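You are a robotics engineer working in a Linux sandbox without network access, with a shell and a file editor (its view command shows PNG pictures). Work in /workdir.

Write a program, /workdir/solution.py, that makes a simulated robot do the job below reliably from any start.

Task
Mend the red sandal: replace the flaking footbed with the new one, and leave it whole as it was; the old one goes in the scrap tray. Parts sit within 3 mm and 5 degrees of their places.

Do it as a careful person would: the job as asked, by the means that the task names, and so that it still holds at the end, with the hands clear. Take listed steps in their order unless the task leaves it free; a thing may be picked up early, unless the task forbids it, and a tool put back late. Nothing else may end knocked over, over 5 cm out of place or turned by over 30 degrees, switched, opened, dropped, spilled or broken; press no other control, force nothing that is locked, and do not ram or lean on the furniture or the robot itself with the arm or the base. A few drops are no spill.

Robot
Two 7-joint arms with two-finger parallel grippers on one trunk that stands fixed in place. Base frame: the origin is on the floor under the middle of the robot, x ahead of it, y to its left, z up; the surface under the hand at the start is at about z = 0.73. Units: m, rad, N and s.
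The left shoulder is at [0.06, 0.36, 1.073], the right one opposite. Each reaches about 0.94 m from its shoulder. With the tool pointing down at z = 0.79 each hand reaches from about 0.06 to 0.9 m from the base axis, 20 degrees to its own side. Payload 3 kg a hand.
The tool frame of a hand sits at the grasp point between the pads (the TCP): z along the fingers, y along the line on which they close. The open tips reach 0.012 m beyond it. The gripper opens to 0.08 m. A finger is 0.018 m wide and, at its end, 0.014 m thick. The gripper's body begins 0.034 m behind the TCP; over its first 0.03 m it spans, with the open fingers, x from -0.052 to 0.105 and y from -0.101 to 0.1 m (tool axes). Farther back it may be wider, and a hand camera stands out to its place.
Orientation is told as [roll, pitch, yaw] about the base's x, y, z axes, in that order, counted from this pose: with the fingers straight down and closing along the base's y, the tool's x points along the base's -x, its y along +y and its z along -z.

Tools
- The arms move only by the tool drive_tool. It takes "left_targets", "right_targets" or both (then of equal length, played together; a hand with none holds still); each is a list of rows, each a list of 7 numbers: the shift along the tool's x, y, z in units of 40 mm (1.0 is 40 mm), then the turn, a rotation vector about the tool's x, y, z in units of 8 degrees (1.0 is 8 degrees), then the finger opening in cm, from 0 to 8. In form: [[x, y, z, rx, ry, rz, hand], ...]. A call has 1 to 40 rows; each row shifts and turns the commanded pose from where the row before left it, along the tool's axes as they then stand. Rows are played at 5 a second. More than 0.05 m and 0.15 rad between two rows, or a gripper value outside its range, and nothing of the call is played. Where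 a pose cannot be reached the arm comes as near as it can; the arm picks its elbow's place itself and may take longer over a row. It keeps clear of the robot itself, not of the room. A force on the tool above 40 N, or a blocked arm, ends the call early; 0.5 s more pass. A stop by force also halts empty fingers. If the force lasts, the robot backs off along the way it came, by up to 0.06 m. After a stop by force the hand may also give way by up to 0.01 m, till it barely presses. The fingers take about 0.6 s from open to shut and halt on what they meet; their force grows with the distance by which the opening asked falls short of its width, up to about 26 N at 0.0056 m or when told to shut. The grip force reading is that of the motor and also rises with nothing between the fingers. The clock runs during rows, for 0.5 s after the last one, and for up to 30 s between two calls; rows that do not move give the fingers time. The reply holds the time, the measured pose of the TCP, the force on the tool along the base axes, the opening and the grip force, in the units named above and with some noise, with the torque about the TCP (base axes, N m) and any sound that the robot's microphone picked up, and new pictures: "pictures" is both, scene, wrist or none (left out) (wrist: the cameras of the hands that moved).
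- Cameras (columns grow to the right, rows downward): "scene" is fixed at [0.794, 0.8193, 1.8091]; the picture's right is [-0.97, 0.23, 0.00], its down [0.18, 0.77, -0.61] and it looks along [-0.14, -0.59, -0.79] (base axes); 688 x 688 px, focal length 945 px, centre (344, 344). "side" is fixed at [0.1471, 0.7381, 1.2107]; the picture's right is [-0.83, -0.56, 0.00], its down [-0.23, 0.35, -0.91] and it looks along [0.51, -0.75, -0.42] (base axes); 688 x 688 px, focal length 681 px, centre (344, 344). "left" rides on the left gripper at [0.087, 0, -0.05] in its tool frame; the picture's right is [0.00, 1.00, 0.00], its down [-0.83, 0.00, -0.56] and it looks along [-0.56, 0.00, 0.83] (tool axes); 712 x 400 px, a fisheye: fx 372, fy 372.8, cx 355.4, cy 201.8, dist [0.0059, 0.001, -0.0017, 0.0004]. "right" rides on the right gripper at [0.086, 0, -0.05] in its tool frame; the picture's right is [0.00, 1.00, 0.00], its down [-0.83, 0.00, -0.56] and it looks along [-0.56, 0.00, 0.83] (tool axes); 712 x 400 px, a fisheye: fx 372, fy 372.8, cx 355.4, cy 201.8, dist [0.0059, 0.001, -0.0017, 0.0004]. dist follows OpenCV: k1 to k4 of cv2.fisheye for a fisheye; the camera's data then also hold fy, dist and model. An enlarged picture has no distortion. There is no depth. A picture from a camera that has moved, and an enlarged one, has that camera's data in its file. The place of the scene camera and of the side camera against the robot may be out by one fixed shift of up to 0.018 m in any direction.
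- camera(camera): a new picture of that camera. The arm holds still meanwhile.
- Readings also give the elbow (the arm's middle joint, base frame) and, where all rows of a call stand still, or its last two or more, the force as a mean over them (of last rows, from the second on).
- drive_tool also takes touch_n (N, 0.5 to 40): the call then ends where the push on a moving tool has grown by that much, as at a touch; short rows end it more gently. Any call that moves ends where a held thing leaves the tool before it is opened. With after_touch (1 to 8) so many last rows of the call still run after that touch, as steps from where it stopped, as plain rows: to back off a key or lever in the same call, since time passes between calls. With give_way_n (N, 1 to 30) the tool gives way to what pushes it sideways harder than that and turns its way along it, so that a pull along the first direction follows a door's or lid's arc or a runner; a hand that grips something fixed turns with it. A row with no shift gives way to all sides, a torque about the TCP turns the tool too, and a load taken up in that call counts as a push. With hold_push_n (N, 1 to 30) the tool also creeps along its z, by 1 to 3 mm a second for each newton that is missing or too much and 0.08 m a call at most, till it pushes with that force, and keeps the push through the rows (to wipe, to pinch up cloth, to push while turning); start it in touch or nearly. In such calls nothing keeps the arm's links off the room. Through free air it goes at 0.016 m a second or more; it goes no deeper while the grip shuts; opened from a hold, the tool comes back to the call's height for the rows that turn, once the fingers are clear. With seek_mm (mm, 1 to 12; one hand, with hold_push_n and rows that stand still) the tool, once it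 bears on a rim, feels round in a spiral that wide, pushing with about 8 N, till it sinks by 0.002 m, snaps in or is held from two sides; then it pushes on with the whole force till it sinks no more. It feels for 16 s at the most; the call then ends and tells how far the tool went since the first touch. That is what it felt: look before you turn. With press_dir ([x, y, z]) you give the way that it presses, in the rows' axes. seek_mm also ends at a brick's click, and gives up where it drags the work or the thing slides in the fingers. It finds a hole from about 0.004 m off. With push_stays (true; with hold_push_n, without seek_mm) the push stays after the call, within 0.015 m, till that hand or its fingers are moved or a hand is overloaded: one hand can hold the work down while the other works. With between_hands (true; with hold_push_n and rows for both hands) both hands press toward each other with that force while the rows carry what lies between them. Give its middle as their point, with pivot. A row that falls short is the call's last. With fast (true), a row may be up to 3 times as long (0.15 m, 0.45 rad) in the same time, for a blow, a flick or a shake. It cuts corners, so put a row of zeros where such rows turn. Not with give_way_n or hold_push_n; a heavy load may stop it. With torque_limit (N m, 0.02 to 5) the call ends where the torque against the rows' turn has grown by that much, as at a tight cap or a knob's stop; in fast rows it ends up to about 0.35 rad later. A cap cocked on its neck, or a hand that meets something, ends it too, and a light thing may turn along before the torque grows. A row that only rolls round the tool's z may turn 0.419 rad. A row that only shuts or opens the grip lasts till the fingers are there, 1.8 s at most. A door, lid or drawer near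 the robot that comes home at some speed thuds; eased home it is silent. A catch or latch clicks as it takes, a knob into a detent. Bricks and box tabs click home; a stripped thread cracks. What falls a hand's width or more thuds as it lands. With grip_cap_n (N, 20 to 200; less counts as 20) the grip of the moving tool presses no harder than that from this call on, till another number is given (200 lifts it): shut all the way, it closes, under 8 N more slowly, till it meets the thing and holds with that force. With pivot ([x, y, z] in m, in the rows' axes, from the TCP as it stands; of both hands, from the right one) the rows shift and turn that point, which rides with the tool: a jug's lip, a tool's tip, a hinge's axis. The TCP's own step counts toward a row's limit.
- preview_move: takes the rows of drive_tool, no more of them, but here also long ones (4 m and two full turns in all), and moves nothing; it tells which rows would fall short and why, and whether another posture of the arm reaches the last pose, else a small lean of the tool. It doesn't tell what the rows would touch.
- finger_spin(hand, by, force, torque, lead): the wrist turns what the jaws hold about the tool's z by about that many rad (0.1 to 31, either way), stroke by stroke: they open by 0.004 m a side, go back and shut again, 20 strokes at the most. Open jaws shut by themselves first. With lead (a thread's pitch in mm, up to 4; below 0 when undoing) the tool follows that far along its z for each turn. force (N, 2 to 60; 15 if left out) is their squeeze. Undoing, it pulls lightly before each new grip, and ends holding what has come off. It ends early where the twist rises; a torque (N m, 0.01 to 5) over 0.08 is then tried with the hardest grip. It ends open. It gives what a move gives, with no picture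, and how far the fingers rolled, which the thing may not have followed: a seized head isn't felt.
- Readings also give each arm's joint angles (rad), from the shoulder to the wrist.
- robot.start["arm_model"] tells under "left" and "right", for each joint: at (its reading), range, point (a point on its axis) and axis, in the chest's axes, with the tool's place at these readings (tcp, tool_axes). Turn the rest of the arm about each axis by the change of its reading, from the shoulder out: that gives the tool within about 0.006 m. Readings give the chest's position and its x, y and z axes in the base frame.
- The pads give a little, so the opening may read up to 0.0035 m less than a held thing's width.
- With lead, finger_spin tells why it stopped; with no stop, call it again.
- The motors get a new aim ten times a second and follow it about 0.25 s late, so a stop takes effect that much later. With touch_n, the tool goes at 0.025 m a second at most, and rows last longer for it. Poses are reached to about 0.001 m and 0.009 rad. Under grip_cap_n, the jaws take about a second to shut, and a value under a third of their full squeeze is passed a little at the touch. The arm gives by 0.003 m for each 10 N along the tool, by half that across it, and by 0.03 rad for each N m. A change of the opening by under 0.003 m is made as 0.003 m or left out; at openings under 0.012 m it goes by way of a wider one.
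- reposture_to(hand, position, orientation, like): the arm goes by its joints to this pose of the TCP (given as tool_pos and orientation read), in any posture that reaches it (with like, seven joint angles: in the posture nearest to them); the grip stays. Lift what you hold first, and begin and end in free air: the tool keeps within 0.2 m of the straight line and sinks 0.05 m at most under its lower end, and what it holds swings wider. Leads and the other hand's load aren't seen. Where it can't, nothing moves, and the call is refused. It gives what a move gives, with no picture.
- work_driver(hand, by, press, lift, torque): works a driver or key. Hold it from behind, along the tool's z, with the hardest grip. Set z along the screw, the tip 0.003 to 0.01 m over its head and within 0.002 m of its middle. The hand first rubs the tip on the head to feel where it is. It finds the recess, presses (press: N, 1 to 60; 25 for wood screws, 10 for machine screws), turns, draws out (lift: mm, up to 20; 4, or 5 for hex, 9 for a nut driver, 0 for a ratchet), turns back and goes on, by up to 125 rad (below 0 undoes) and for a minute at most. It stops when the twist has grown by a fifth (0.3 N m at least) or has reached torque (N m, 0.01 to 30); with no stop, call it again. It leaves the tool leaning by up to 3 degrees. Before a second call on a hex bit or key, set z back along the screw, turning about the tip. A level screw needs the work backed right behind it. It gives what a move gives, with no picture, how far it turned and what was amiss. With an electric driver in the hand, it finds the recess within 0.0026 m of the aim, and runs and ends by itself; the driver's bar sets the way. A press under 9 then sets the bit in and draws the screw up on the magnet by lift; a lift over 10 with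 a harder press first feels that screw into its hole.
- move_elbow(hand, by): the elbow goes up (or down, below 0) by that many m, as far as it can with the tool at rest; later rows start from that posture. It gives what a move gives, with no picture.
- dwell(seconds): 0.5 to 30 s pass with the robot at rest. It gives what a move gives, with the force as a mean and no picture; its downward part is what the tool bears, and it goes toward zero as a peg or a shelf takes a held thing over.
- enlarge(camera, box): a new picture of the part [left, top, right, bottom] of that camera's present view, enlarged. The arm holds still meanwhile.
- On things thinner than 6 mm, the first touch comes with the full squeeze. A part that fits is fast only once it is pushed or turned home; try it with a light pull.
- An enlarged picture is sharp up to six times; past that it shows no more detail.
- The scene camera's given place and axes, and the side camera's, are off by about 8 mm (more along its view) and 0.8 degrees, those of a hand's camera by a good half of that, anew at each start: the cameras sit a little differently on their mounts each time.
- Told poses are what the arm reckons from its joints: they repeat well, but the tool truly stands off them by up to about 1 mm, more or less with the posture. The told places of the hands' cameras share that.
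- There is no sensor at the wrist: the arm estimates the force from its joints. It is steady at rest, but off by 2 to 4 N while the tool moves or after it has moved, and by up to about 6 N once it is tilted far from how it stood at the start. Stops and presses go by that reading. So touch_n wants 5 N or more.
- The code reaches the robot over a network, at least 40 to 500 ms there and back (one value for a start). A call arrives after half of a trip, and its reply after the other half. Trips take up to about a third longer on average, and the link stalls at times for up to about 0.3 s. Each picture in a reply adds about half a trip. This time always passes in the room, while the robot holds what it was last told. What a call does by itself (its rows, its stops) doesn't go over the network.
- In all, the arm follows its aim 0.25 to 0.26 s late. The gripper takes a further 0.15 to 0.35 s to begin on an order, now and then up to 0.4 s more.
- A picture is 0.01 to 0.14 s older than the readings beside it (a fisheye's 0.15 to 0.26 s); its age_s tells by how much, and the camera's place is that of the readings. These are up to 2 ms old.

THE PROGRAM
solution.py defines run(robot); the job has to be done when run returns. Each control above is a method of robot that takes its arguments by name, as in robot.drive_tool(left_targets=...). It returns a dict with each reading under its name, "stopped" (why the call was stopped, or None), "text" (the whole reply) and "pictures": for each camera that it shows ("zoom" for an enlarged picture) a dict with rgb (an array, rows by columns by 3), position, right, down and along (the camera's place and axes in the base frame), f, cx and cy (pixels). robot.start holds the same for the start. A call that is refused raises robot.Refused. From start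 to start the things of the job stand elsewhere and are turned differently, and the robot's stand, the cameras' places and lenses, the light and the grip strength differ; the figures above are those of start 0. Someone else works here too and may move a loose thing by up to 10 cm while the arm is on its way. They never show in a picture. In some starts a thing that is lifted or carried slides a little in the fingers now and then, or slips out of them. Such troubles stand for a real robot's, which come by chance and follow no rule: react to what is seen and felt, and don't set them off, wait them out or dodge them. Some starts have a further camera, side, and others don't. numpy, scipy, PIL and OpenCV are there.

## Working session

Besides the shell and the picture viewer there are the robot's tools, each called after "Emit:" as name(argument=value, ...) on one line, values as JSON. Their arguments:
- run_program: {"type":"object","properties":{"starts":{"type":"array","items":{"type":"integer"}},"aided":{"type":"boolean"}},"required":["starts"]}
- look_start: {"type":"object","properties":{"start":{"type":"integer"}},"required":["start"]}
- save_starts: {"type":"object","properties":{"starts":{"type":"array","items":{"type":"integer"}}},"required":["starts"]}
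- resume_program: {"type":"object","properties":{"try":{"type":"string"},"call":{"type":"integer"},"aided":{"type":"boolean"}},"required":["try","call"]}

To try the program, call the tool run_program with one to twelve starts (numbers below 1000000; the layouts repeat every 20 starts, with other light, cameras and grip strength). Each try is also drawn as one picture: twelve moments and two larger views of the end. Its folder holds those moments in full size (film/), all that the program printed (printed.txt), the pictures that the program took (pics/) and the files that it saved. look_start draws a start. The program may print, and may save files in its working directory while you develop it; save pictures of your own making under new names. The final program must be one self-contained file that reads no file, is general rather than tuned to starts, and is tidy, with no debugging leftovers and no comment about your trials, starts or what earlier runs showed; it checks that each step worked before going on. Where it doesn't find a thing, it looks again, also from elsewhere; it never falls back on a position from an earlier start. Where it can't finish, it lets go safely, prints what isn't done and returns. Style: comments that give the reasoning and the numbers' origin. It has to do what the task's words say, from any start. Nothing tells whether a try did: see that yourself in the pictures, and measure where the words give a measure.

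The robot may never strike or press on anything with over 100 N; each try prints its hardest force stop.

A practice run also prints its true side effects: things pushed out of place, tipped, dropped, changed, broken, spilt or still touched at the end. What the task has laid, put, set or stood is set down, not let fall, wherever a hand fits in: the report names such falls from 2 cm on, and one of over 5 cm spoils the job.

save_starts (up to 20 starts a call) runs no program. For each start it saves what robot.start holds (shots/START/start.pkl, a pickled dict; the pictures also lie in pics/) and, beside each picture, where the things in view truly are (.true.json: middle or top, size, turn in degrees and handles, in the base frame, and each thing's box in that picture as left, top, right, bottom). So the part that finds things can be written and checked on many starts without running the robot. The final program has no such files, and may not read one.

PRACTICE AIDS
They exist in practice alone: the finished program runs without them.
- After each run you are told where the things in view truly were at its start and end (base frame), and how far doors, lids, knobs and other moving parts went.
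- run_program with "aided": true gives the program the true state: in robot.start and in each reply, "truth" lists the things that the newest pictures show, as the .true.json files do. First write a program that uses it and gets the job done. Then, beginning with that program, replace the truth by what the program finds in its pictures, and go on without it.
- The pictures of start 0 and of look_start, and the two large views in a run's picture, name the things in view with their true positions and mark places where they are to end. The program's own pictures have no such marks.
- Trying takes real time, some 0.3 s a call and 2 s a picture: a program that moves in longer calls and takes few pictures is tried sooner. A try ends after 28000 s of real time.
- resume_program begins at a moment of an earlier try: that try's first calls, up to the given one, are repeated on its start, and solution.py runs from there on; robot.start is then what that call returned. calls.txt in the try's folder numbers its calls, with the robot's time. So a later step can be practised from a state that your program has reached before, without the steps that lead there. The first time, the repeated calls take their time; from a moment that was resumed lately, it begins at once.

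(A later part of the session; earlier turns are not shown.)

Emit:
run_program(starts=[0,2,3,5,7,8,9,11,12,14], aided=true)

```text
start 0: the program ran to its end; ended at 1910 s after 1054 calls; force stops 0; side effects: none; picture: runs/028_start0/film.png
truly, at the start (base frame, m): red sandal sole middle [0.611, 0.072, 0.747], turned -92.0 degrees; new footbed middle [0.622, 0.34, 0.748], turned 0.0 degrees; heel pad middle [0.613, 0.162, 0.757], turned -92.0 degrees; toe strap middle [0.609, 0.017, 0.775], turned -92.0 degrees; ankle strap middle [0.613, 0.15, 0.786], turned -92.0 degrees; brass cap middle [0.551, 0.019, 0.763], turned -92.0 degrees; brass cap middle [0.667, 0.015, 0.763], turned -92.0 degrees; brass cap middle [0.563, 0.133, 0.763], turned -92.0 degrees; brass cap middle [0.661, 0.13, 0.763], turned -92.0 degrees; flaking footbed middle [0.611, 0.072, 0.751], turned -92.0 degrees; scrap tray top [0.584, -0.197, 0.734], turned -95.0 degrees; scrap tray middle [0.584, -0.197, 0.745], turned -95.0 degrees
truly, at the end (base frame, m): red sandal sole middle [0.608, 0.071, 0.747], turned -90.0 degrees; new footbed middle [0.608, 0.072, 0.751], turned -90.0 degrees; heel pad middle [0.607, 0.161, 0.757], turned -101.0 degrees; toe strap middle [0.608, 0.016, 0.775], turned -91.0 degrees; ankle strap middle [0.607, 0.149, 0.786], turned -90.0 degrees; brass cap middle [0.55, 0.016, 0.763], turned 161.0 degrees; brass cap middle [0.666, 0.016, 0.763], turned -91.0 degrees; brass cap middle [0.559, 0.131, 0.763], turned -92.0 degrees; brass cap middle [0.657, 0.131, 0.763], turned -66.0 degrees; flaking footbed middle [0.584, -0.195, 0.736], turned -4.0 degrees; scrap tray top [0.584, -0.197, 0.734], turned -95.0 degrees; scrap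 tray middle [0.584, -0.197, 0.745], turned -95.0 degrees; leaflet middle [0.879, 0.112, 0.863], turned -88.0 degrees
Setback: induced slip.
Setback: induced slip.
Setback: induced slip.
Setback: no grip on the right rear cap serves.
Done.

start 2: the program ran to its end; ended at 1327 s after 728 calls; force stops 1, the hardest at 40 N; side effects: none; picture: runs/028_start2/film.png
truly, at the start (base frame, m): red sandal sole middle [0.614, 0.106, 0.747], turned -121.0 degrees; new footbed middle [0.672, 0.34, 0.748], turned 0.0 degrees; heel pad middle [0.661, 0.184, 0.757], turned -121.0 degrees; toe strap middle [0.586, 0.059, 0.775], turned -121.0 degrees; ankle strap middle [0.654, 0.173, 0.786], turned -121.0 degrees; brass cap middle [0.536, 0.089, 0.763], turned -121.0 degrees; brass cap middle [0.636, 0.029, 0.763], turned -121.0 degrees; brass cap middle [0.603, 0.183, 0.763], turned -121.0 degrees; brass cap middle [0.687, 0.133, 0.763], turned -121.0 degrees; flaking footbed middle [0.614, 0.106, 0.751], turned -121.0 degrees; scrap tray top [0.581, -0.23, 0.734], turned -78.0 degrees; scrap tray middle [0.581, -0.23, 0.745], turned -78.0 degrees; leaflet middle [0.909, 0.026, 0.863], turned -94.0 degrees
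truly, at the end (base frame, m): red sandal sole middle [0.612, 0.106, 0.747], turned -119.0 degrees; new footbed middle [0.612, 0.106, 0.751], turned -119.0 degrees; heel pad middle [0.655, 0.185, 0.757], turned -130.0 degrees; toe strap middle [0.586, 0.058, 0.775], turned -120.0 degrees; ankle strap middle [0.65, 0.175, 0.786], turned -119.0 degrees; brass cap middle [0.535, 0.087, 0.763], turned -119.0 degrees; brass cap middle [0.636, 0.03, 0.763], turned 175.0 degrees; brass cap middle [0.599, 0.183, 0.763], turned -130.0 degrees; brass cap middle [0.685, 0.135, 0.763], turned -158.0 degrees; flaking footbed middle [0.58, -0.228, 0.736], turned 12.0 degrees; scrap tray top [0.581, -0.23, 0.734], turned -78.0 degrees; scrap tray middle [0.581, -0.23, 0.745], turned -78.0 degrees
Setback: induced slip.
Setback: the right hand was stopped (stopped in row 15 (right hand): the held thing left the tool; the commanded pose is now the measured one).
Setback: induced slip.
Setback: the left hand was stopped (stopped in row 8 (left hand): the held thing left the tool; the commanded pose is now the measured one).
Setback: something is in the way at the new footbed.
Setback: induced slip.
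Done.

start 3: the program ran to its end; ended at 1276 s after 720 calls; force stops 1, the hardest at 40 N; side effects: none; picture: runs/028_start3/film.png
truly, at the start (base frame, m): red sandal sole middle [0.671, 0.091, 0.747], turned -90.0 degrees; new footbed middle [0.672, 0.34, 0.748], turned 0.0 degrees; heel pad middle [0.671, 0.182, 0.757], turned -90.0 degrees; toe strap middle [0.671, 0.037, 0.775], turned -90.0 degrees; ankle strap middle [0.671, 0.169, 0.786], turned -90.0 degrees; brass cap middle [0.613, 0.036, 0.763], turned -90.0 degrees; brass cap middle [0.729, 0.037, 0.763], turned -90.0 degrees; brass cap middle [0.622, 0.151, 0.763], turned -90.0 degrees; brass cap middle [0.72, 0.152, 0.763], turned -90.0 degrees; flaking footbed middle [0.671, 0.092, 0.751], turned -90.0 degrees; scrap tray top [0.665, -0.249, 0.734], turned -79.0 degrees; scrap tray middle [0.665, -0.249, 0.745], turned -79.0 degrees
truly, at the end (base frame, m): red sandal sole middle [0.659, 0.019, 0.747], turned 0.0 degrees; new footbed middle [0.659, 0.018, 0.751], turned 0.0 degrees; heel pad middle [0.366, -0.148, 0.737], turned 28.0 degrees; toe strap middle [0.476, 0.21, 0.751], turned 0.0 degrees; ankle strap middle [0.385, 0.016, 0.762], turned 1.0 degrees; brass cap middle [0.7, -0.09, 0.736], turned 1.0 degrees; brass cap middle [0.519, 0.105, 0.736], turned -1.0 degrees; brass cap middle [0.461, -0.06, 0.736], turned -61.0 degrees; brass cap middle [0.445, 0.106, 0.736], turned -1.0 degrees; flaking footbed middle [0.665, -0.25, 0.736], turned 11.0 degrees; scrap tray top [0.665, -0.249, 0.734], turned -79.0 degrees; scrap tray middle [0.665, -0.249, 0.745], turned -79.0 degrees
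Setback: induced slip.
Setback: the right front cap did not come up.
Setback: induced slip.
Setback: induced slip.
Setback: the right hand fell short.
Setback: the right hand fell short.
Setback: the right hand fell short.
Setback: the right hand fell short.
Setback: the right hand fell short.
Not done: put on the heel pad, put on the toe strap, put on the ankle strap, put on the right front cap, put on the right rear cap, put on the left front cap, put on the left rear cap, put back the sandal

start 5: the program ran to its end; ended at 987 s after 680 calls; force stops 0; side effects: none; picture: runs/028_start5/film.png
truly, at the start (base frame, m): red sandal sole middle [0.688, -0.039, 0.747], turned -55.0 degrees; new footbed middle [0.822, 0.29, 0.748], turned 0.0 degrees; heel pad middle [0.636, 0.035, 0.757], turned -55.0 degrees; toe strap middle [0.719, -0.084, 0.775], turned -55.0 degrees; ankle strap middle [0.643, 0.025, 0.786], turned -55.0 degrees; brass cap middle [0.671, -0.117, 0.763], turned -55.0 degrees; brass cap middle [0.767, -0.051, 0.763], turned -55.0 degrees; brass cap middle [0.613, -0.017, 0.763], turned -55.0 degrees; brass cap middle [0.694, 0.039, 0.763], turned -55.0 degrees; flaking footbed middle [0.688, -0.039, 0.751], turned -55.0 degrees; scrap tray top [0.813, -0.316, 0.734], turned -97.0 degrees; scrap tray middle [0.813, -0.316, 0.745], turned -97.0 degrees
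truly, at the end (base frame, m): red sandal sole middle [0.685, -0.039, 0.747], turned -55.0 degrees; new footbed middle [0.686, -0.038, 0.751], turned -55.0 degrees; heel pad middle [0.633, 0.035, 0.757], turned -55.0 degrees; toe strap middle [0.717, -0.083, 0.775], turned -55.0 degrees; ankle strap middle [0.64, 0.025, 0.786], turned -55.0 degrees; brass cap middle [0.669, -0.117, 0.763], turned -172.0 degrees; brass cap middle [0.764, -0.05, 0.763], turned -26.0 degrees; brass cap middle [0.611, -0.018, 0.763], turned -55.0 degrees; brass cap middle [0.691, 0.039, 0.763], turned -55.0 degrees; flaking footbed middle [0.812, -0.316, 0.736], turned -7.0 degrees; scrap tray top [0.813, -0.316, 0.734], turned -97.0 degrees; scrap tray middle [0.813, -0.316, 0.745], turned -97.0 degrees
Setback: induced slip.
Setback: induced slip.
Setback: induced slip.
Setback: the fingers missed the left front cap.
Done.

start 7: the program ran to its end; ended at 1085 s after 736 calls; force stops 1, the hardest at 40 N; side effects: none; picture: runs/028_start7/film.png
truly, at the start (base frame, m): red sandal sole middle [0.545, -0.096, 0.747], turned -127.0 degrees; new footbed middle [0.622, 0.19, 0.748], turned 0.0 degrees; heel pad middle [0.599, -0.024, 0.757], turned -127.0 degrees; toe strap middle [0.511, -0.14, 0.775], turned -127.0 degrees; ankle strap middle [0.592, -0.034, 0.786], turned -127.0 degrees; brass cap middle [0.465, -0.105, 0.763], turned -127.0 degrees; brass cap middle [0.558, -0.175, 0.763], turned -127.0 degrees; brass cap middle [0.542, -0.019, 0.763], turned -127.0 degrees; brass cap middle [0.62, -0.078, 0.763], turned -127.0 degrees; flaking footbed middle [0.545, -0.096, 0.751], turned -127.0 degrees; scrap tray top [0.564, -0.371, 0.734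], turned -86.0 degrees; scrap tray middle [0.564, -0.371, 0.745], turned -86.0 degrees
truly, at the end (base frame, m): red sandal sole middle [0.543, -0.094, 0.747], turned -126.0 degrees; new footbed middle [0.543, -0.094, 0.751], turned -126.0 degrees; heel pad middle [0.595, -0.021, 0.757], turned -122.0 degrees; toe strap middle [0.511, -0.139, 0.775], turned -127.0 degrees; ankle strap middle [0.588, -0.031, 0.786], turned -126.0 degrees; brass cap middle [0.463, -0.104, 0.763], turned -126.0 degrees; brass cap middle [0.557, -0.173, 0.763], turned -172.0 degrees; brass cap middle [0.538, -0.017, 0.763], turned -127.0 degrees; brass cap middle [0.618, -0.075, 0.763], turned -125.0 degrees; flaking footbed middle [0.562, -0.37, 0.736], turned 3.0 degrees; scrap tray top [0.564, -0.371, 0.734], turned -86.0 degrees; scrap tray middle [0.564, -0.371, 0.745], turned -86.0 degrees
Setback: the new footbed is not where it was.
Setback: the heel pad is not where it was.
Setback: the sandal is not where it was.
Setback: induced slip.
Done.

start 8: the program ran to its end; ended at 1238 s after 767 calls; force stops 1, the hardest at 40 N; side effects: none; picture: runs/028_start8/film.png
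truly, at the start (base frame, m): red sandal sole middle [0.443, 0.11, 0.747], turned -47.0 degrees; new footbed middle [0.622, 0.34, 0.748], turned 0.0 degrees; heel pad middle [0.381, 0.175, 0.757], turned -47.0 degrees; toe strap middle [0.481, 0.07, 0.775], turned -47.0 degrees; ankle strap middle [0.39, 0.167, 0.786], turned -47.0 degrees; brass cap middle [0.439, 0.03, 0.763], turned -47.0 degrees; brass cap middle [0.523, 0.11, 0.763], turned -47.0 degrees; brass cap middle [0.366, 0.12, 0.763], turned -47.0 degrees; brass cap middle [0.438, 0.187, 0.763], turned -47.0 degrees; flaking footbed middle [0.443, 0.11, 0.751], turned -47.0 degrees; scrap tray top [0.535, -0.226, 0.734], turned -73.0 degrees; scrap tray middle [0.535, -0.226, 0.745], turned -73.0 degrees
truly, at the end (base frame, m): red sandal sole middle [0.446, 0.108, 0.747], turned -46.0 degrees; new footbed middle [0.447, 0.107, 0.751], turned -46.0 degrees; heel pad middle [0.384, 0.171, 0.757], turned -50.0 degrees; toe strap middle [0.483, 0.069, 0.775], turned -46.0 degrees; ankle strap middle [0.392, 0.163, 0.786], turned -46.0 degrees; brass cap middle [0.443, 0.028, 0.763], turned -46.0 degrees; brass cap middle [0.526, 0.109, 0.763], turned -46.0 degrees; brass cap middle [0.369, 0.117, 0.763], turned -35.0 degrees; brass cap middle [0.439, 0.185, 0.763], turned -47.0 degrees; flaking footbed middle [0.534, -0.225, 0.736], turned 17.0 degrees; scrap tray top [0.535, -0.226, 0.734], turned -73.0 degrees; scrap tray middle [0.535, -0.226, 0.745], turned -73.0 degrees; leaflet middle [0.889, 0.199, 0.863], turned -93.0 degrees
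Setback: induced slip.
Setback: induced slip.
Setback: the right rear cap cannot be stood up.
Setback: induced slip.
Done.

start 9: the program ran to its end; ended at 1251 s after 729 calls; force stops 2, the hardest at 40 N; side effects: rs cap3 is still touched; picture: runs/028_start9/film.png
truly, at the start (base frame, m): red sandal sole middle [0.554, 0.012, 0.747], turned -55.0 degrees; new footbed middle [0.672, 0.24, 0.748], turned 0.0 degrees; heel pad middle [0.502, 0.086, 0.757], turned -55.0 degrees; toe strap middle [0.586, -0.032, 0.775], turned -55.0 degrees; ankle strap middle [0.509, 0.076, 0.786], turned -55.0 degrees; brass cap middle [0.538, -0.066, 0.763], turned -55.0 degrees; brass cap middle [0.633, 0.001, 0.763], turned -55.0 degrees; brass cap middle [0.479, 0.033, 0.763], turned -55.0 degrees; brass cap middle [0.559, 0.09, 0.763], turned -55.0 degrees; flaking footbed middle [0.554, 0.012, 0.751], turned -55.0 degrees; scrap tray top [0.614, -0.335, 0.734], turned -103.0 degrees; scrap tray middle [0.614, -0.335, 0.745], turned -103.0 degrees; leaflet middle [0.931, 0.035, 0.863], turned -92.0 degrees
truly, at the end (base frame, m): red sandal sole middle [0.502, 0.001, 0.747], turned -2.0 degrees; new footbed middle [0.501, 0.002, 0.751], turned -2.0 degrees; heel pad middle [0.412, 0.004, 0.757], turned -5.0 degrees; toe strap middle [0.557, -0.001, 0.775], turned -2.0 degrees; ankle strap middle [0.425, 0.004, 0.786], turned -2.0 degrees; brass cap middle [0.555, -0.059, 0.763], turned 0.0 degrees; brass cap middle [0.558, 0.057, 0.763], turned 1.0 degrees; brass cap middle [0.44, -0.046, 0.763], turned 26.0 degrees; brass cap middle [0.571, -0.341, 0.997], turned -84.0 degrees; flaking footbed middle [0.612, -0.335, 0.736],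 turned -13.0 degrees; scrap tray top [0.614, -0.335, 0.734], turned -103.0 degrees; scrap tray middle [0.614, -0.335, 0.745], turned -103.0 degrees
Setback: induced slip.
Setback: induced slip.
Setback: induced slip.
Setback: the right hand finds no clear way.
Setback: there is nowhere to put the left rear cap.
Setback: there is nowhere to put the left rear cap.
Setback: there is nowhere to put the left rear cap.
Setback: there is nowhere to put the left rear cap.
Not done: put on the left rear cap, put back the sandal

start 11: the program ran to its end; ended at 1030 s after 624 calls; force stops 1, the hardest at 40 N; side effects: none; picture: runs/028_start11/film.png
truly, at the start (base frame, m): red sandal sole middle [0.474, -0.029, 0.747], turned -140.0 degrees; new footbed middle [0.622, 0.29, 0.748], turned 0.0 degrees; heel pad middle [0.543, 0.029, 0.757], turned -140.0 degrees; toe strap middle [0.432, -0.064, 0.775], turned -140.0 degrees; ankle strap middle [0.534, 0.022, 0.786], turned -140.0 degrees; brass cap middle [0.395, -0.019, 0.763], turned -140.0 degrees; brass cap middle [0.469, -0.108, 0.763], turned -140.0 degrees; brass cap middle [0.489, 0.048, 0.763], turned -140.0 degrees; brass cap middle [0.552, -0.027, 0.763], turned -140.0 degrees; flaking footbed middle [0.474, -0.028, 0.751], turned -140.0 degrees; scrap tray top [0.58, -0.314, 0.734], turned -89.0 degrees; scrap tray middle [0.58, -0.314, 0.745], turned -89.0 degrees; leaflet middle [0.874, 0.085, 0.863], turned -93.0 degrees
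truly, at the end (base frame, m): red sandal sole middle [0.473, -0.028, 0.747], turned -138.0 degrees; new footbed middle [0.473, -0.027, 0.751], turned -138.0 degrees; heel pad middle [0.539, 0.033, 0.757], turned -149.0 degrees; toe strap middle [0.431, -0.064, 0.775], turned -139.0 degrees; ankle strap middle [0.53, 0.024, 0.786], turned -138.0 degrees; brass cap middle [0.393, -0.021, 0.763], turned -138.0 degrees; brass cap middle [0.47, -0.108, 0.763], turned -138.0 degrees; brass cap middle [0.485, 0.048, 0.763], turned -139.0 degrees; brass cap middle [0.55, -0.025, 0.763], turned -118.0 degrees; flaking footbed middle [0.578, -0.313, 0.736], turned 1.0 degrees; scrap tray top [0.58, -0.314, 0.734], turned -89.0 degrees; scrap tray middle [0.58, -0.314, 0.745], turned -89.0 degrees; leaflet middle [0.874, 0.085, 0.863], turned -93.0 degrees
Setback: the right hand was stopped (stopped in row 8 (right hand): the force on the tool passed its limit at 40 N (the readings are from after the stop); the commanded pose is now the measured one).
Setback: induced slip.
Setback: induced slip.
Setback: induced slip.
Done.

start 12: the program ran to its end; ended at 1114 s after 707 calls; force stops 0; side effects: none; picture: runs/028_start12/film.png
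truly, at the start (base frame, m): red sandal sole middle [0.612, 0.008, 0.747], turned -124.0 degrees; new footbed middle [0.622, 0.29, 0.748], turned 0.0 degrees; heel pad middle [0.662, 0.083, 0.757], turned -124.0 degrees; toe strap middle [0.581, -0.038, 0.775], turned -124.0 degrees; ankle strap middle [0.656, 0.073, 0.786], turned -124.0 degrees; brass cap middle [0.533, -0.005, 0.763], turned -124.0 degrees; brass cap middle [0.63, -0.07, 0.763], turned -124.0 degrees; brass cap middle [0.605, 0.085, 0.763], turned -124.0 degrees; brass cap middle [0.686, 0.03, 0.763], turned -124.0 degrees; flaking footbed middle [0.612, 0.008, 0.751], turned -124.0 degrees; scrap tray top [0.585, -0.301, 0.734], turned -105.0 degrees; scrap tray middle [0.585, -0.301, 0.745], turned -105.0 degrees; leaflet middle [0.88, 0.05, 0.863], turned -89.0 degrees
truly, at the end (base frame, m): red sandal sole middle [0.5, 0.002, 0.747], turned -2.0 degrees; new footbed middle [0.501, 0.002, 0.751], turned -2.0 degrees; heel pad middle [0.411, 0.005, 0.757], turned -37.0 degrees; toe strap middle [0.556, 0.001, 0.775], turned -2.0 degrees; ankle strap middle [0.311, -0.045, 0.762], turned -2.0 degrees; brass cap middle [0.596, -0.087, 0.737], turned 78.0 degrees; brass cap middle [0.595, 0.105, 0.736], turned -2.0 degrees; brass cap middle [0.476, -0.09, 0.736], turned 89.0 degrees; brass cap middle [0.491, 0.075, 0.736], turned 1.0 degrees; flaking footbed middle [0.586, -0.3, 0.736], turned -14.0 degrees; scrap tray top [0.585, -0.301, 0.734], turned -105.0 degrees; scrap tray middle [0.585, -0.301, 0.745], turned -105.0 degrees
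Setback: induced slip.
Setback: the right front cap is not where it was.
Setback: the right front cap cannot be stood up.
Setback: the right front cap cannot be stood up.
Setback: induced slip.
Setback: the fingers missed the heel pad.
Setback: no grip on the heel pad serves.
Setback: induced slip.
Setback: the right hand fell short.
Setback: the right hand fell short.
Setback: the right hand fell short.
Setback: the right hand fell short.
Setback: the right hand fell short.
Not done: put on the ankle strap, put on the right front cap, put on the right rear cap, put on the left front cap, put on the left rear cap, put back the sandal

start 14: the program ran to its end; ended at 931 s after 582 calls; force stops 0; side effects: none; picture: runs/028_start14/film.png
truly, at the start (base frame, m): red sandal sole middle [0.728, 0.056, 0.747], turned -141.0 degrees; new footbed middle [0.722, 0.29, 0.748], turned 0.0 degrees; heel pad middle [0.798, 0.113, 0.757], turned -141.0 degrees; toe strap middle [0.685, 0.022, 0.775], turned -141.0 degrees; ankle strap middle [0.788, 0.105, 0.786], turned -141.0 degrees; brass cap middle [0.649, 0.067, 0.763], turned -141.0 degrees; brass cap middle [0.721, -0.023, 0.763], turned -141.0 degrees; brass cap middle [0.744, 0.132, 0.763], turned -141.0 degrees; brass cap middle [0.805, 0.056, 0.763], turned -141.0 degrees; flaking footbed middle [0.728, 0.056, 0.751], turned -141.0 degrees; scrap tray top [0.668, -0.255, 0.734], turned -71.0 degrees; scrap tray middle [0.668, -0.255, 0.745], turned -71.0 degrees
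truly, at the end (base frame, m): red sandal sole middle [0.726, 0.058, 0.747], turned -140.0 degrees; new footbed middle [0.726, 0.059, 0.751], turned -139.0 degrees; heel pad middle [0.794, 0.118, 0.757], turned -151.0 degrees; toe strap middle [0.684, 0.023, 0.775], turned -140.0 degrees; ankle strap middle [0.785, 0.11, 0.786], turned -139.0 degrees; brass cap middle [0.647, 0.067, 0.763], turned -140.0 degrees; brass cap middle [0.722, -0.021, 0.763], turned -140.0 degrees; brass cap middle [0.74, 0.135, 0.763], turned -158.0 degrees; brass cap middle [0.803, 0.06, 0.763], turned -111.0 degrees; flaking footbed middle [0.665, -0.254, 0.736], turned 18.0 degrees; scrap tray top [0.668, -0.255, 0.734], turned -71.0 degrees; scrap tray middle [0.668, -0.255, 0.745], turned -71.0 degrees
Setback: induced slip.
Setback: induced slip.
Setback: induced slip.
Done.
```

```bash
cd /workdir; for s in 2 3 7 8 9 11; do grep -v 'fit.*detect\|reposture\|gaps\|explained\|DETECT' runs/028_start$s/spy.txt | grep -B5 -A1 "^.[0-9 s]*.     .*passed its limit at 40" | sed "s/^/$s /" | cut -c1-175; done; grep -h pop_off runs/028*/spy.txt | awk '{print $(NF-3), $NF}' | sort -k2 -n | tail -5
```

```text
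2 [54 116s]   fit 20 track red sandal sole sup 0.58 moved [-0.4 -0.1 -0.6] [ 0.2 -0.2 -0. ] err [-0.8 -0.2 -0.1] yaw -2/-2 tilt 0/0
2 [56 123s]   creep left  at [0.443 0.056 0.773] [  0. -18. -92.] off [ 0.7 -0.5 -0. ] F 2.9
2 [58 126s]   shut left gap 13.0 gf 23.5
2 [66 138s]   press right F 9.9 [0.5486 0.0098 0.81  ]
2 [66 138s] pop_off ['left', 'right'] real 254
2 [70 142s]     ['heard: pop', 'stopped in row 2 (right hand): the force on the tool passed its limit at 40 N (the readings are from after the stop); the commanded pose is now
2 [70 143s]   pop_off heard: pop hand F 2.9 holder F 3.6
3 [263 483s]   creep right  at [ 0.714 -0.042  0.772] [ -0. -18.  91.] off [ 0.4 -0.9 -0.7] F 3.0
3 [267 488s]   shut right gap 12.7 gf 40.0
3 [276 502s]   press left F 9.8 [0.7135 0.0257 0.8098]
3 [276 502s] pop_off ['right', 'left'] real 898
3 [286 514s]   pop_off  hand F -7.1 holder F 13.6
3 [287 514s]     ['heard: pop', 'stopped in row 9 (left hand): the force on the tool passed its limit at 40 N (the readings are from after the stop); the commanded pose is now
3 [287 516s]   !! set_aside the right front cap did not come up
7 [56 105s]   fit 20 track red sandal sole sup 0.57 moved [-0.8 -0.2  0.3] [ 0.1 -0.2 -0.2] err [-0.3  0.   0.8] yaw -2/-1 tilt 0/0
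7 [58 110s]   creep left  at [0.443 0.054 0.773] [  0. -18. -92.] off [ 1.5 -0.7 -0.4] F 2.8
7 [61 114s]   shut left gap 12.9 gf 34.1
7 [70 124s]   press right F 9.7 [0.5481 0.0075 0.8099]
7 [70 124s] pop_off ['left', 'right'] real 258
7 [73 127s]     ['heard: pop', 'stopped in row 2 (right hand): the force on the tool passed its limit at 40 N (the readings are from after the stop); the commanded pose is now
7 [73 128s]   pop_off heard: pop hand F 2.4 holder F 3.1
8 [86 153s]   fit 24 track red sandal sole sup 0.57 moved [ 0.   0.4 -0.1] [ 0.1 -0.1  0.3] err [ 0.2 -0.4  0.6] yaw -0/0 tilt 0/0
8 [88 159s]   creep left  at [0.556 0.072 0.774] [  0. -18. -90.] off [0.4 0.5 0.7] F 1.2
8 [90 161s]   shut left gap 13.0 gf 22.9
8 [99 174s]   press right F 10.5 [0.5544 0.0046 0.81  ]
8 [99 174s] pop_off ['left', 'right'] real 359
8 [100 174s]     ['heard: pop', 'stopped in row 2 (right hand): the force on the tool passed its limit at 40 N (the readings are from after the stop); the commanded pose is no
8 [100 176s]   pop_off heard: pop hand F 6.0 holder F 1.6
9 [53 108s]   fit 20 track red sandal sole sup 0.57 moved [-0.  -0.4 -1. ] [ 0.2 -0.2 -0. ] err [-0.6  0.6  0.1] yaw -1/-1 tilt 0/0
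9 [55 114s]   creep left  at [0.44  0.054 0.772] [  0. -18. -91.] off [-0.9 -0.6 -0.4] F -1.5
9 [57 117s]   shut left gap 12.9 gf 28.0
9 [65 128s]   press right F 9.9 [0.5479 0.0093 0.8104]
9 [65 128s] pop_off ['left', 'right'] real 216
9 [68 131s]     ['heard: pop', 'stopped in row 2 (right hand): the force on the tool passed its limit at 40 N (the readings are from after the stop); the commanded pose is now
9 [68 133s]   pop_off heard: pop hand F -1.2 holder F 1.6
9 --
9 [84 156s]   fit 24 track red sandal sole sup 0.58 moved [ 0.5 -0.   0.1] [ 0.2 -0.   0.1] err [-1.1  0.5  0.2] yaw -1/-1 tilt 0/0
9 [86 162s]   creep left  at [0.557 0.061 0.773] [  0. -18. -91.] off [ 0.3 -0.4 -0.3] F 0.7
9 [87 164s]   shut left gap 12.9 gf 28.1
9 [95 175s]   press right F 10.5 [ 0.5562 -0.0048  0.8104]
9 [95 175s] pop_off ['left', 'right'] real 333
9 [96 175s]     ['heard: pop', 'stopped in row 2 (right hand): the force on the tool passed its limit at 40 N (the readings are from after the stop); the commanded pose is now
9 [96 178s]   pop_off heard: pop hand F 2.8 holder F 0.1
11 [38 74s] slide ['the sandal'] real 139
11 [41 84s]   fit 18 track red sandal sole sup 0.56 moved [ 0.4 -0.  -0. ] [0.1 0.1 0.2] err [0.5 0.7 0.7] yaw -140/-140 tilt 0/0
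11 [43 90s]   creep right  at [ 0.432 -0.064  0.796] [  0.  -0. -50.] off [-0.4 -0.   0.5] F -1.1
11 [44 92s]   shut right gap 37.2 gf 28.5
11 [45 92s]    ## moved red sandal sole [0.474, -0.029, 0.747] [0.478, -0.022, 0.747]
11 [45 92s]     ['stopped in row 8 (right hand): the force on the tool passed its limit at 40 N (the readings are from after the stop); the commanded pose is now the measured 
11 [45 97s]   !! slide the right hand was stopped (stopped in row 8 (right hand): the force on the tool passed its limit at 40 N (the readings are from after the stop); the co
['left', 915
['right', 1027
['right', 1127
['right', 1150
['left', 1894
```

```bash
cd /workdir; for s in 3 12; do grep -v 'fit.*detect\|gaps\|explained\|DETECT' runs/028_start$s/spy.txt | grep -m1 -B9 -A12 "!!.*fell short" | sed "s/^/$s /" | cut -c1-250; done;  grep -v 'fit.*detect\|gaps\|explained\|DETECT\|reposture' runs/028_start9/spy.txt | grep -m1 -B14 -A10 "!!.*no clear way" | cut -c1-200
```

```text
3 [686 1251s]     reposture right -0.342 [0.1078, -0.202, 1.355] 
3 [687 1252s]     reposture right -0.286 [0.112, -0.2051, 1.3549] 
3 [688 1253s]     reposture right -0.225 [0.1158, -0.2069, 1.3561] 
3 [689 1254s]     reposture right -0.176 [0.12, -0.21, 1.3569] 
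3 [690 1255s]     reposture right -0.126 [0.1229, -0.2121, 1.3569] 
3 [691 1256s]     ['right hand out of reach, approached as far as the arm can: row 5 (row 5: joint 5, 6 at its end (1 is at the shoulder); short by 0.008 m and 0.052 rad)']
3 [692 1258s]     preview: right hand would fall short: row 1, 2 (row 1: joint 5, 6 at its end (1 is at the shoulder); short by 0.023 m and 0.506 rad; another posture of the arm
3 [693 1258s]     preview: right hand would fall short: row 1, 2, 3 (row 1: joint 5, 6 at its end (1 is at the shoulder); short by 0.023 m and 0.855 rad; another posture of the 
3 [694 1258s]     ['right hand out of reach, approached as far as the arm can: row 1 (row 1: joint 5, 6 at its end (1 is at the shoulder); short by 0.022 m and 0.087 rad)']
3 [694 1260s]   !! find the right hand fell short
3 [694 1260s]   !! regrip the right hand fell short
3 [694 1260s]   !! make_way the right hand fell short
3 [694 1260s]   !! recover the right hand fell short
3 [694 1260s] recover ['the heel pad'] real 1908
3 [695 1260s]     ['right hand out of reach, approached as far as the arm can: row 1 (row 1: joint 5, 6 at its end (1 is at the shoulder); short by 0.022 m and 0.087 rad)']
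3 [695 1261s] find ['the heel pad'] real 1908
3 [696 1261s]     preview: right hand would fall short: row 1 (row 1: joint 5, 6 at its end (1 is at the shoulder); short by 0.051 m and 0.593 rad; another posture of the arm re
3 [697 1261s]     preview: right hand would fall short: row 1, 2 (row 1: joint 5, 6 at its end (1 is at the shoulder); short by 0.009 m and 0.157 rad; another posture of the arm
3 [698 1261s]     preview: right hand would fall short: row 1, 2, 3 (row 1: joint 5, 6 at its end (1 is at the shoulder); short by 0.014 m and 0.506 rad; another posture of the 
3 [699 1261s]     ['right hand out of reach, approached as far as the arm can: row 1 (row 1: joint 5, 6 at its end (1 is at the shoulder); short by 0.022 m and 0.087 rad)']
3 [699 1263s]   !! find the right hand fell short
3 [699 1263s]   !! recover the right hand fell short
12 [666 1064s]   FOUND the ankle strap [ 0.369 -0.02   0.747] err [-1.1 -0.5  0.7] yaw 2/-4 tilt 25/25
12 [666 1064s] put_on ['the ankle strap'] real 1704
12 [669 1080s]     reposture right -0.072 [0.1179, -0.263, 1.3791] 
12 [670 1081s]   fit 912 track ankle strap sup 0.60 moved [-0.1  0.1 -0.1] [-0.  -0.1  0.2] err [-1.2 -0.5  0.6] yaw 2/-4 tilt 25/25
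12 [672 1087s]   creep right  at [ 0.348 -0.041  0.804] [ 20. -16.  -3.] off [-0.1  0.   0.2] F -1.6
12 [673 1088s]   shut right gap 64.3 gf 38.9
12 [676 1093s]     reposture right 0.672 [0.2331, -0.2501, 1.3269] 
12 [677 1094s]     reposture right 0.478 [0.2201, -0.238, 1.33] 
12 [678 1096s]     ['right hand out of reach, approached as far as the arm can: row 2 (row 2: joint 5, 6 at its end (1 is at the shoulder); short by 0.008 m and 0.052 rad)']
12 [678 1096s]   !! put_on the right hand fell short
12 [678 1096s] recover ['the ankle strap'] real 1720
12 [679 1097s]   shut right gap 64.3 gf 40.0
12 [680 1097s]     ['right hand out of reach, approached as far as the arm can: row 1 (row 1: joint 5, 6 at its end (1 is at the shoulder); short by 0.017 m and 0.07 rad)']
12 [680 1098s] unload ['right'] real 1721
12 [683 1100s]   fit 913 see_hold ankle strap sup 0.65 moved [-0.   0.2 -0. ] [-0.2 -0.3  0.1] err [-0.5 -0.3  0.6] yaw -2/-2 tilt 1/0
12 [683 1100s]   fit 914 see_hold ankle strap sup 0.65 moved [-0.   0.2 -0. ] [-0.2 -0.3  0.1] err [-0.5 -0.3  0.6] yaw -2/-2 tilt 1/0
12 [684 1103s]   creep right  at [ 0.306 -0.044  0.796] [-0. -0. -1.] off [-0.1  0.3  0.3] F -1.5
12 [686 1104s]     ['right hand out of reach, approached as far as the arm can: row 4 (row 4: joint 5, 6 at its end (1 is at the shoulder); short by 0.016 m and 0.017 rad)']
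12 [686 1105s]   !! unload the right hand fell short
12 [686 1105s]   !! recover the right hand fell short
12 [686 1105s] recover ['the ankle strap'] real 1727
12 [687 1105s]     ['right hand out of reach, approached as far as the arm can: row 1 (row 1: joint 5, 6 at its end (1 is at the shoulder); short by 0.008 m and 0.0 rad)']
[665 1139s]   fit 748 track brass cap sup 0.42 moved [-1.3 -0.5 -0.8] [-0.  0. -0.] err [-2.   0.2 -0.4] yaw -170/4 tilt 90/90
[667 1145s]   creep left  at [0.454 0.164 0.747] [ -0. -25.  10.] off [ 0.6 -0.   0.1] F 1.1
[668 1147s]   shut left gap 10.7 gf 27.8
[676 1158s]   fit 749 see_hold brass cap sup 0.40 moved [-1.9  0.3  0. ] [-0.1  0.4  0.1] err [-0.4  0.5  0.9] yaw -170/12 tilt 20/92
[676 1158s]   fit 750 see_hold brass cap sup 0.44 moved [ 0.5  0.3 -1.1] [-0.1  5.   0.1] err [-0.8  0.4  3.5] yaw -170/12 tilt 15/92
[677 1160s]   creep left  at [0.467 0.166 0.749] [ 0. 44. 10.] off [ 0.1 -0.1  0.4] F -0.4
[681 1164s] find ['the left rear cap'] real 1829
[706 1202s]   FOUND the left rear cap [0.461 0.172 0.737] err [-0.1 -0.3  0.4] yaw -80/10 tilt 90/90
[706 1202s] make_way ['the left rear cap'] real 1882
[706 1202s] regrip ['the left rear cap'] real 1882
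[708 1218s]   regrip by right [  0. -25. 100.] -> [ -0.  45. 100.] [0.46  0.167 0.745]
[712 1224s]   fit 855 track brass cap sup 0.68 moved [-0.6  0.8  0.4] [-0. -0. -0.] err [-0.7  0.5  0.8] yaw -80/10 tilt 90/90
[714 1230s]   creep right  at [0.462 0.162 0.748] [  0. -25. 100.] off [0.1 0.7 0.2] F 0.5
[715 1232s]   shut right gap 12.6 gf 27.4
[716 1235s]   !! regrip the right hand finds no clear way
[716 1235s]   !! make_way the right hand finds no clear way
[716 1235s]   !! recover the right hand finds no clear way
[716 1235s] recover ['the left rear cap'] real 1898
[717 1236s]   shut right gap 12.6 gf 28.3
[717 1236s] unload ['right'] real 1899
[717 1236s]   !! unload there is nowhere to put the left rear cap
[717 1236s]   !! recover there is nowhere to put the left rear cap
[717 1236s] recover ['the left rear cap'] real 1899
[718 1237s]   shut right gap 12.6 gf 27.7
[718 1237s] unload ['right'] real 1900
```

```bash
cd /workdir; ls; wc -l src/*.py; cat src/d_hand.py
```

```text
dev
pics
runs
shots
solution.py
src
start0
  226 src/a_geom.py
  116 src/b_parts.py
  324 src/c_view.py
  256 src/d_hand.py
  164 src/e_scene.py
  647 src/f_job.py
 1733 total
# ---------------------------------------------------------------------------------------------
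# The hands
# ---------------------------------------------------------------------------------------------

DOWN = turn(y=np.pi)
FINGERTIP = 12 * MM


class Setback(Exception):
    """A step did not go as planned."""


class Cramped(Setback):
    """No hand fits where it would have to go."""


def pointing(yaw, tilt=0.0):
    """The tool's axes with the fingers down. At yaw 0 they close along y and the camera is on
    the robot's side; a positive tilt leans the hand over towards its camera."""
    return turn(z=yaw) @ turn(y=-tilt) @ DOWN


def aimed(point, yaw, elevation, reach):
    """The tool pose from which its camera looks down at a point."""
    axes = pointing(yaw, np.arcsin(MOUNT[2, 2]) - elevation)
    return shift(*point) @ axes @ shift(*-apply(MOUNT, [0, 0, reach]))


def raised(T, height):
    return shift(z=height) @ T


def hand_boxes(opening):
    """The room that a hand takes up, as (low corner, high corner) in the tool frame, from the
    gripper's description and from pictures of it. All but the fingers get 4 mm to spare."""
    g = opening / MM / 2
    finger = np.array([[(-9, g, -6), (9, g + 14, 12)],
                       [(-9, g + 8, -20), (9, g + 26, -6)],
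                       [(-10, g + 14, -34), (10, g + 36, -20)]])
    body = [(-20, -101, -110), (20, 101, -34)]
    side_box = [(-52, -16, -82), (-20, 16, -46)]
    camera = [(20, -13, -100), (109, 13, -49)]
    wrist = [(-55, -55, -300), (55, 55, -105)]
    rest = np.array([body, side_box, camera, wrist]) + [[-4], [4]]
    return np.concatenate([finger, np.sort(finger * [1, -1, 1], axis=1), rest]) * MM


def corners(boxes):
    return np.concatenate([boxes[:, np.array(k), [0, 1, 2]] for k in np.ndindex(2, 2, 2)])


def clearance(boxes, pose, points):
    """The least distance between boxes at a pose and a cloud of points."""
    local = apply(inv(pose), points)
    near = ((local > boxes.min((0, 1)) - 0.05) & (local < boxes.max((0, 1)) + 0.05)).all(1)
    local = local[near, None]
    outside = np.maximum(np.maximum(boxes[:, 0] - local, local - boxes[:, 1]), 0)
    return np.sqrt((outside ** 2).sum(2).min(initial=0.05 ** 2))


class Arm:
    """The chain of seven joints, as the robot describes it, in the chest's frame."""

    def __init__(self, model):
        self.at, self.axes, self.points = (np.array(model[key]) for key in ('at', 'axis', 'point'))
        self.limits = np.transpose(model['range'])
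        self.tool = shift(*model['tcp']) @ turn(*Rotation.from_matrix(np.transpose(model['tool_axes'])).as_rotvec())

    def chain(self, joints):
        """The tool's pose, and each joint's axis and a point on it; the fourth is the elbow."""
        T, axes, points = np.eye(4), [], []
        for turned, axis, point in zip(joints - self.at, self.axes, self.points):
            axes.append(T[:3, :3] @ axis)
            points.append(apply(T, point))
            T = T @ shift(*point) @ turn(*axis * turned) @ shift(*-point)
        return T @ self.tool, np.array(axes), np.array(points)

    def solve(self, joints, goal, free=1):
        """The least change of the free joints that takes the tool to a pose nearby.
        With all of them free, that is also how the arm itself follows a row."""
        for _ in range(3):
            T, axes, points = self.chain(joints)
            miss = np.r_[(goal - T)[:3, 3], Rotation.from_matrix(goal[:3, :3] @ T[:3, :3].T).as_rotvec()]
            slopes = np.c_[np.cross(axes, T[:3, 3] - points), axes].T * free
            joints = joints + np.linalg.pinv(slopes, 0.01) @ miss
        return joints


class Hand:
    """One arm with its gripper and camera. Both hands share the latest readings."""

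    def __init__(self, robot, readings, name):
        self.robot, self.readings, self.name = robot, readings, name
        self.side = 1 if name == 'left' else -1
        self.arm, self.camera = Arm(robot.start['arm_model'][name]), Camera()
        self.opening = 80 * MM
        # The wrist turns about 155 degrees either way from this yaw.
        self.easy_yaw = -self.side * 60 * DEG
        # The part in the fingers, and its pose in the tool frame.
        self.load, self.hold = None, None
        self.sounds = ''

    @property
    def pose(self):
        axes = Rotation.from_euler('xyz', self.readings[self.name + '_orientation'])
        return shift(*self.readings[self.name + '_tool_pos']) @ turn(*axes.as_rotvec()) @ DOWN

    @property
    def joints(self):
        return np.array(self.readings[self.name + '_joint angles'])

    @property
    def gap(self):
        return self.readings[self.name + '_finger_gap']

    @property
    def bearing(self):
        """The upward force on the tool."""
        return self.readings[self.name + '_ft_force'][2]

    def note(self, reply):
        self.readings.update(reply)
        self.sounds += ''.join(line for line in reply['text'].splitlines() if line.startswith('heard'))

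    def angles(self, T):
        """Roll, pitch and yaw, the yaw counted within the wrist's range."""
        roll, pitch, yaw = Rotation.from_matrix((T @ DOWN)[:3, :3]).as_euler('xyz')
        return np.array([roll, pitch, wrap(yaw, self.easy_yaw)])

    def path(self, A, B, stride=45 * MM):
        """Poses on the straight way from A to B, within a row's limits of each other."""
        a, b = self.angles(A), self.angles(B)
        n = int(max(distance(A, B) / stride, abs(b - a).sum() / 0.14)) + 1
        return [shift(*(A + k * (B - A))[:3, 3]) @ turn(*Rotation.from_euler('xyz', a + k * (b - a)).as_rotvec()) @ DOWN
                for k in np.arange(1, n + 1) / n]

    def rows(self, poses):
        steps = [inv(A) @ B for A, B in zip([self.pose] + poses, poses)]
        return [[*(T[:3, 3] / (40 * MM)).tolist(),
                 *(Rotation.from_matrix(T[:3, :3]).as_rotvec() / (8 * DEG)).tolist(),
                 float(self.opening * 100)] for T in steps]

    def drive(self, poses, **options):
        """Go through the poses and come to rest. Returns whether something stopped the hand."""
        rows = self.rows(poses + poses[-1:])
        for first in range(0, len(rows), 40):
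            self.note(self.robot.drive_tool(**{self.name + '_targets': rows[first:first + 40]}, **options))
            if self.readings['stopped']:
                return True
        return False

    def until_elbow_strays(self, poses):
        """How many of the poses the arm passes till its upper arm has rolled too far. The elbow
        is to keep within 15 mm of the shoulder's width, since a wall may stand beside the table;
        and past 0.7 rad of roll it gets hard to bring back."""
        joints = self.joints
        offset, most = self.arm.chain(joints)[0] @ inv(self.pose), max(0.7, abs(joints[2]) + 0.15)
        for count, T in enumerate(poses, 1):
            joints = self.arm.solve(joints, offset @ T)
            wide = self.side * self.arm.chain(joints)[2][3, 1] > 0.375
            if abs(joints[2]) > (0.2 if wide else most):
                break
        return count

    def follow(self, poses):
        """Drive through free air. The arm lands within a few mm, so more than 10 mm is a miss."""
        while poses:
            count = self.until_elbow_strays(poses)
            goal = poses[count - 1]
            if self.drive(poses[:count]):
                raise Setback(f'the {self.name} hand was stopped ({self.readings["stopped"]})')
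            if distance(self.pose, goal) > 10 * MM or angle(self.pose, goal) > 4 * DEG:
                raise Setback(f'the {self.name} hand fell short')
            poses = poses[count:]
            if poses:
                self.swing_elbow()
                poses = self.path(self.pose, poses[0]) + poses[1:]

    def move(self, *goals, stride=45 * MM):
        """Go straight from goal to goal. The arm lags 0.25 s, so it waits two rows at a corner."""
        poses = []
        for A, B in zip((self.pose,) + goals, goals):
            if distance(A, B) + angle(A, B) > 1e-6:
                poses += poses[-1:] * 2 + self.path(A, B, stride)
        self.follow(poses or [self.pose])

    def settle(self, goal, within):
        """Take out what the joints' friction leaves over from a move; turns count at 80 mm."""
        for _ in range(3):
            if max(distance(self.pose, goal), 0.08 * angle(self.pose, goal)) > within:
                self.move(goal)

    def creep(self, goal, slow=6 * MM):
        """Go on to a pose unless something is touched; returns whether something was. A stop
        comes 0.25 s late, so the last stretch goes in rows of 1.5 mm."""
        share = 1 - min(slow / max(distance(self.pose, goal), 1e-9), 1)
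        near = goal.copy()
        near[:3, 3] = (self.pose + share * (goal - self.pose))[:3, 3]
        return self.drive(self.path(self.pose, near, 4 * MM) + self.path(near, goal, 1.5 * MM), touch_n=7)

    def press(self, force, depth, until=None):
        """Push straight down in steps of 1.2 mm (4 N at the most, as the arm gives) until the
        force has grown by that much or a sound is heard. Returns how far the force has grown."""
        idle = self.bearing
        for _ in range(round(depth / (1.2 * MM))):
            stopped = self.drive([raised(self.pose, -1.2 * MM)])
            if stopped or self.bearing - idle >= force or (until and until in self.sounds):
                break
        return self.bearing - idle

    def set_fingers(self, opening):
        self.opening = opening
        self.note(self.robot.drive_tool(**{self.name + '_targets': self.rows([self.pose])}))

    def swing_elbow(self, roll=0.0):
        """Set the upper arm's roll, the third joint, with the tool at rest. At 0 the elbow is at
        its highest, at 0.5 rad some 6 cm further out. The arm goes by its joints; in stages of
        about 0.3 rad that keeps the tool within 4 mm of its place."""
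        place = {'position': self.readings[self.name + '_tool_pos'], 'orientation': self.readings[self.name + '_orientation']}
        like, goal = self.joints, self.arm.chain(self.joints)[0]
        for stage in np.linspace(like[2], roll, int(abs(roll - like[2]) / 0.03) + 2):
            like = self.arm.solve(np.r_[like[:2], stage, like[3:]], goal, free=np.arange(7) != 2)
            if (like < self.arm.limits[0] + 0.1).any() or (like > self.arm.limits[1] - 0.1).any():
                return
            if abs(like - self.joints).max() > (0.15 if stage == roll else 0.28):
                try:
                    self.note(self.robot.reposture_to(hand=self.name, like=like.tolist(), **place))
                except self.robot.Refused:
                    return

    def ease_wrist(self):
        """A wrist at a stop bars most ways, but not the one up and back towards its middle."""
        if (abs(self.joints - self.arm.limits)[:, 4:] < 0.05).any():
            yaw = self.angles(self.pose)[2]
            axes = pointing(yaw + np.clip(self.easy_yaw - yaw, -30 * DEG, 30 * DEG))
            self.drive(self.path(self.pose, shift(*self.pose[:3, 3] + 0.12 * UP) @ axes))

    def can_reach(self, poses):
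        """Whether the arm gets through the poses, in this order, from where it is."""
        if any(abs(self.angles(T)[2] - self.easy_yaw) > 150 * DEG for T in poses):
            return False
        # A row turns the shorter way round, so long turns are cut up to keep the wrist's way.
        stages = [T for A, B in zip([self.pose] + poses, poses) for T in self.path(A, B, 1.0)[::-8][::-1]]
        return 'every row is in reach' in self.robot.preview_move(**{self.name + '_targets': self.rows(stages)})['text']

    def look(self, mesh=None, pose=None):
        """Take a picture, and an enlarged one as well of a small mesh at that pose."""
        picture = self.robot.camera(camera=self.name)['pictures'][self.name]
        views = [View(picture, self.camera, self.pose[:3, 3], self.gap)]
        if mesh is not None and mesh.radius < 30 * MM:
            centre = apply(pose, mesh.centre)
            half = min(picture['f'] * (mesh.radius + 15 * MM) / np.linalg.norm(centre - views[0].pose[:3, 3]), 190)
            u, v = np.clip(views[0].project(centre), half, np.array(picture['rgb'].shape[1::-1]) - half)
            reply = self.robot.enlarge(camera=self.name, box=[int(u - half), int(v - half), int(u + half), int(v + half)])
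            views.append(View(reply['pictures']['zoom'], self.camera, self.pose[:3, 3], self.gap))
        return views
```

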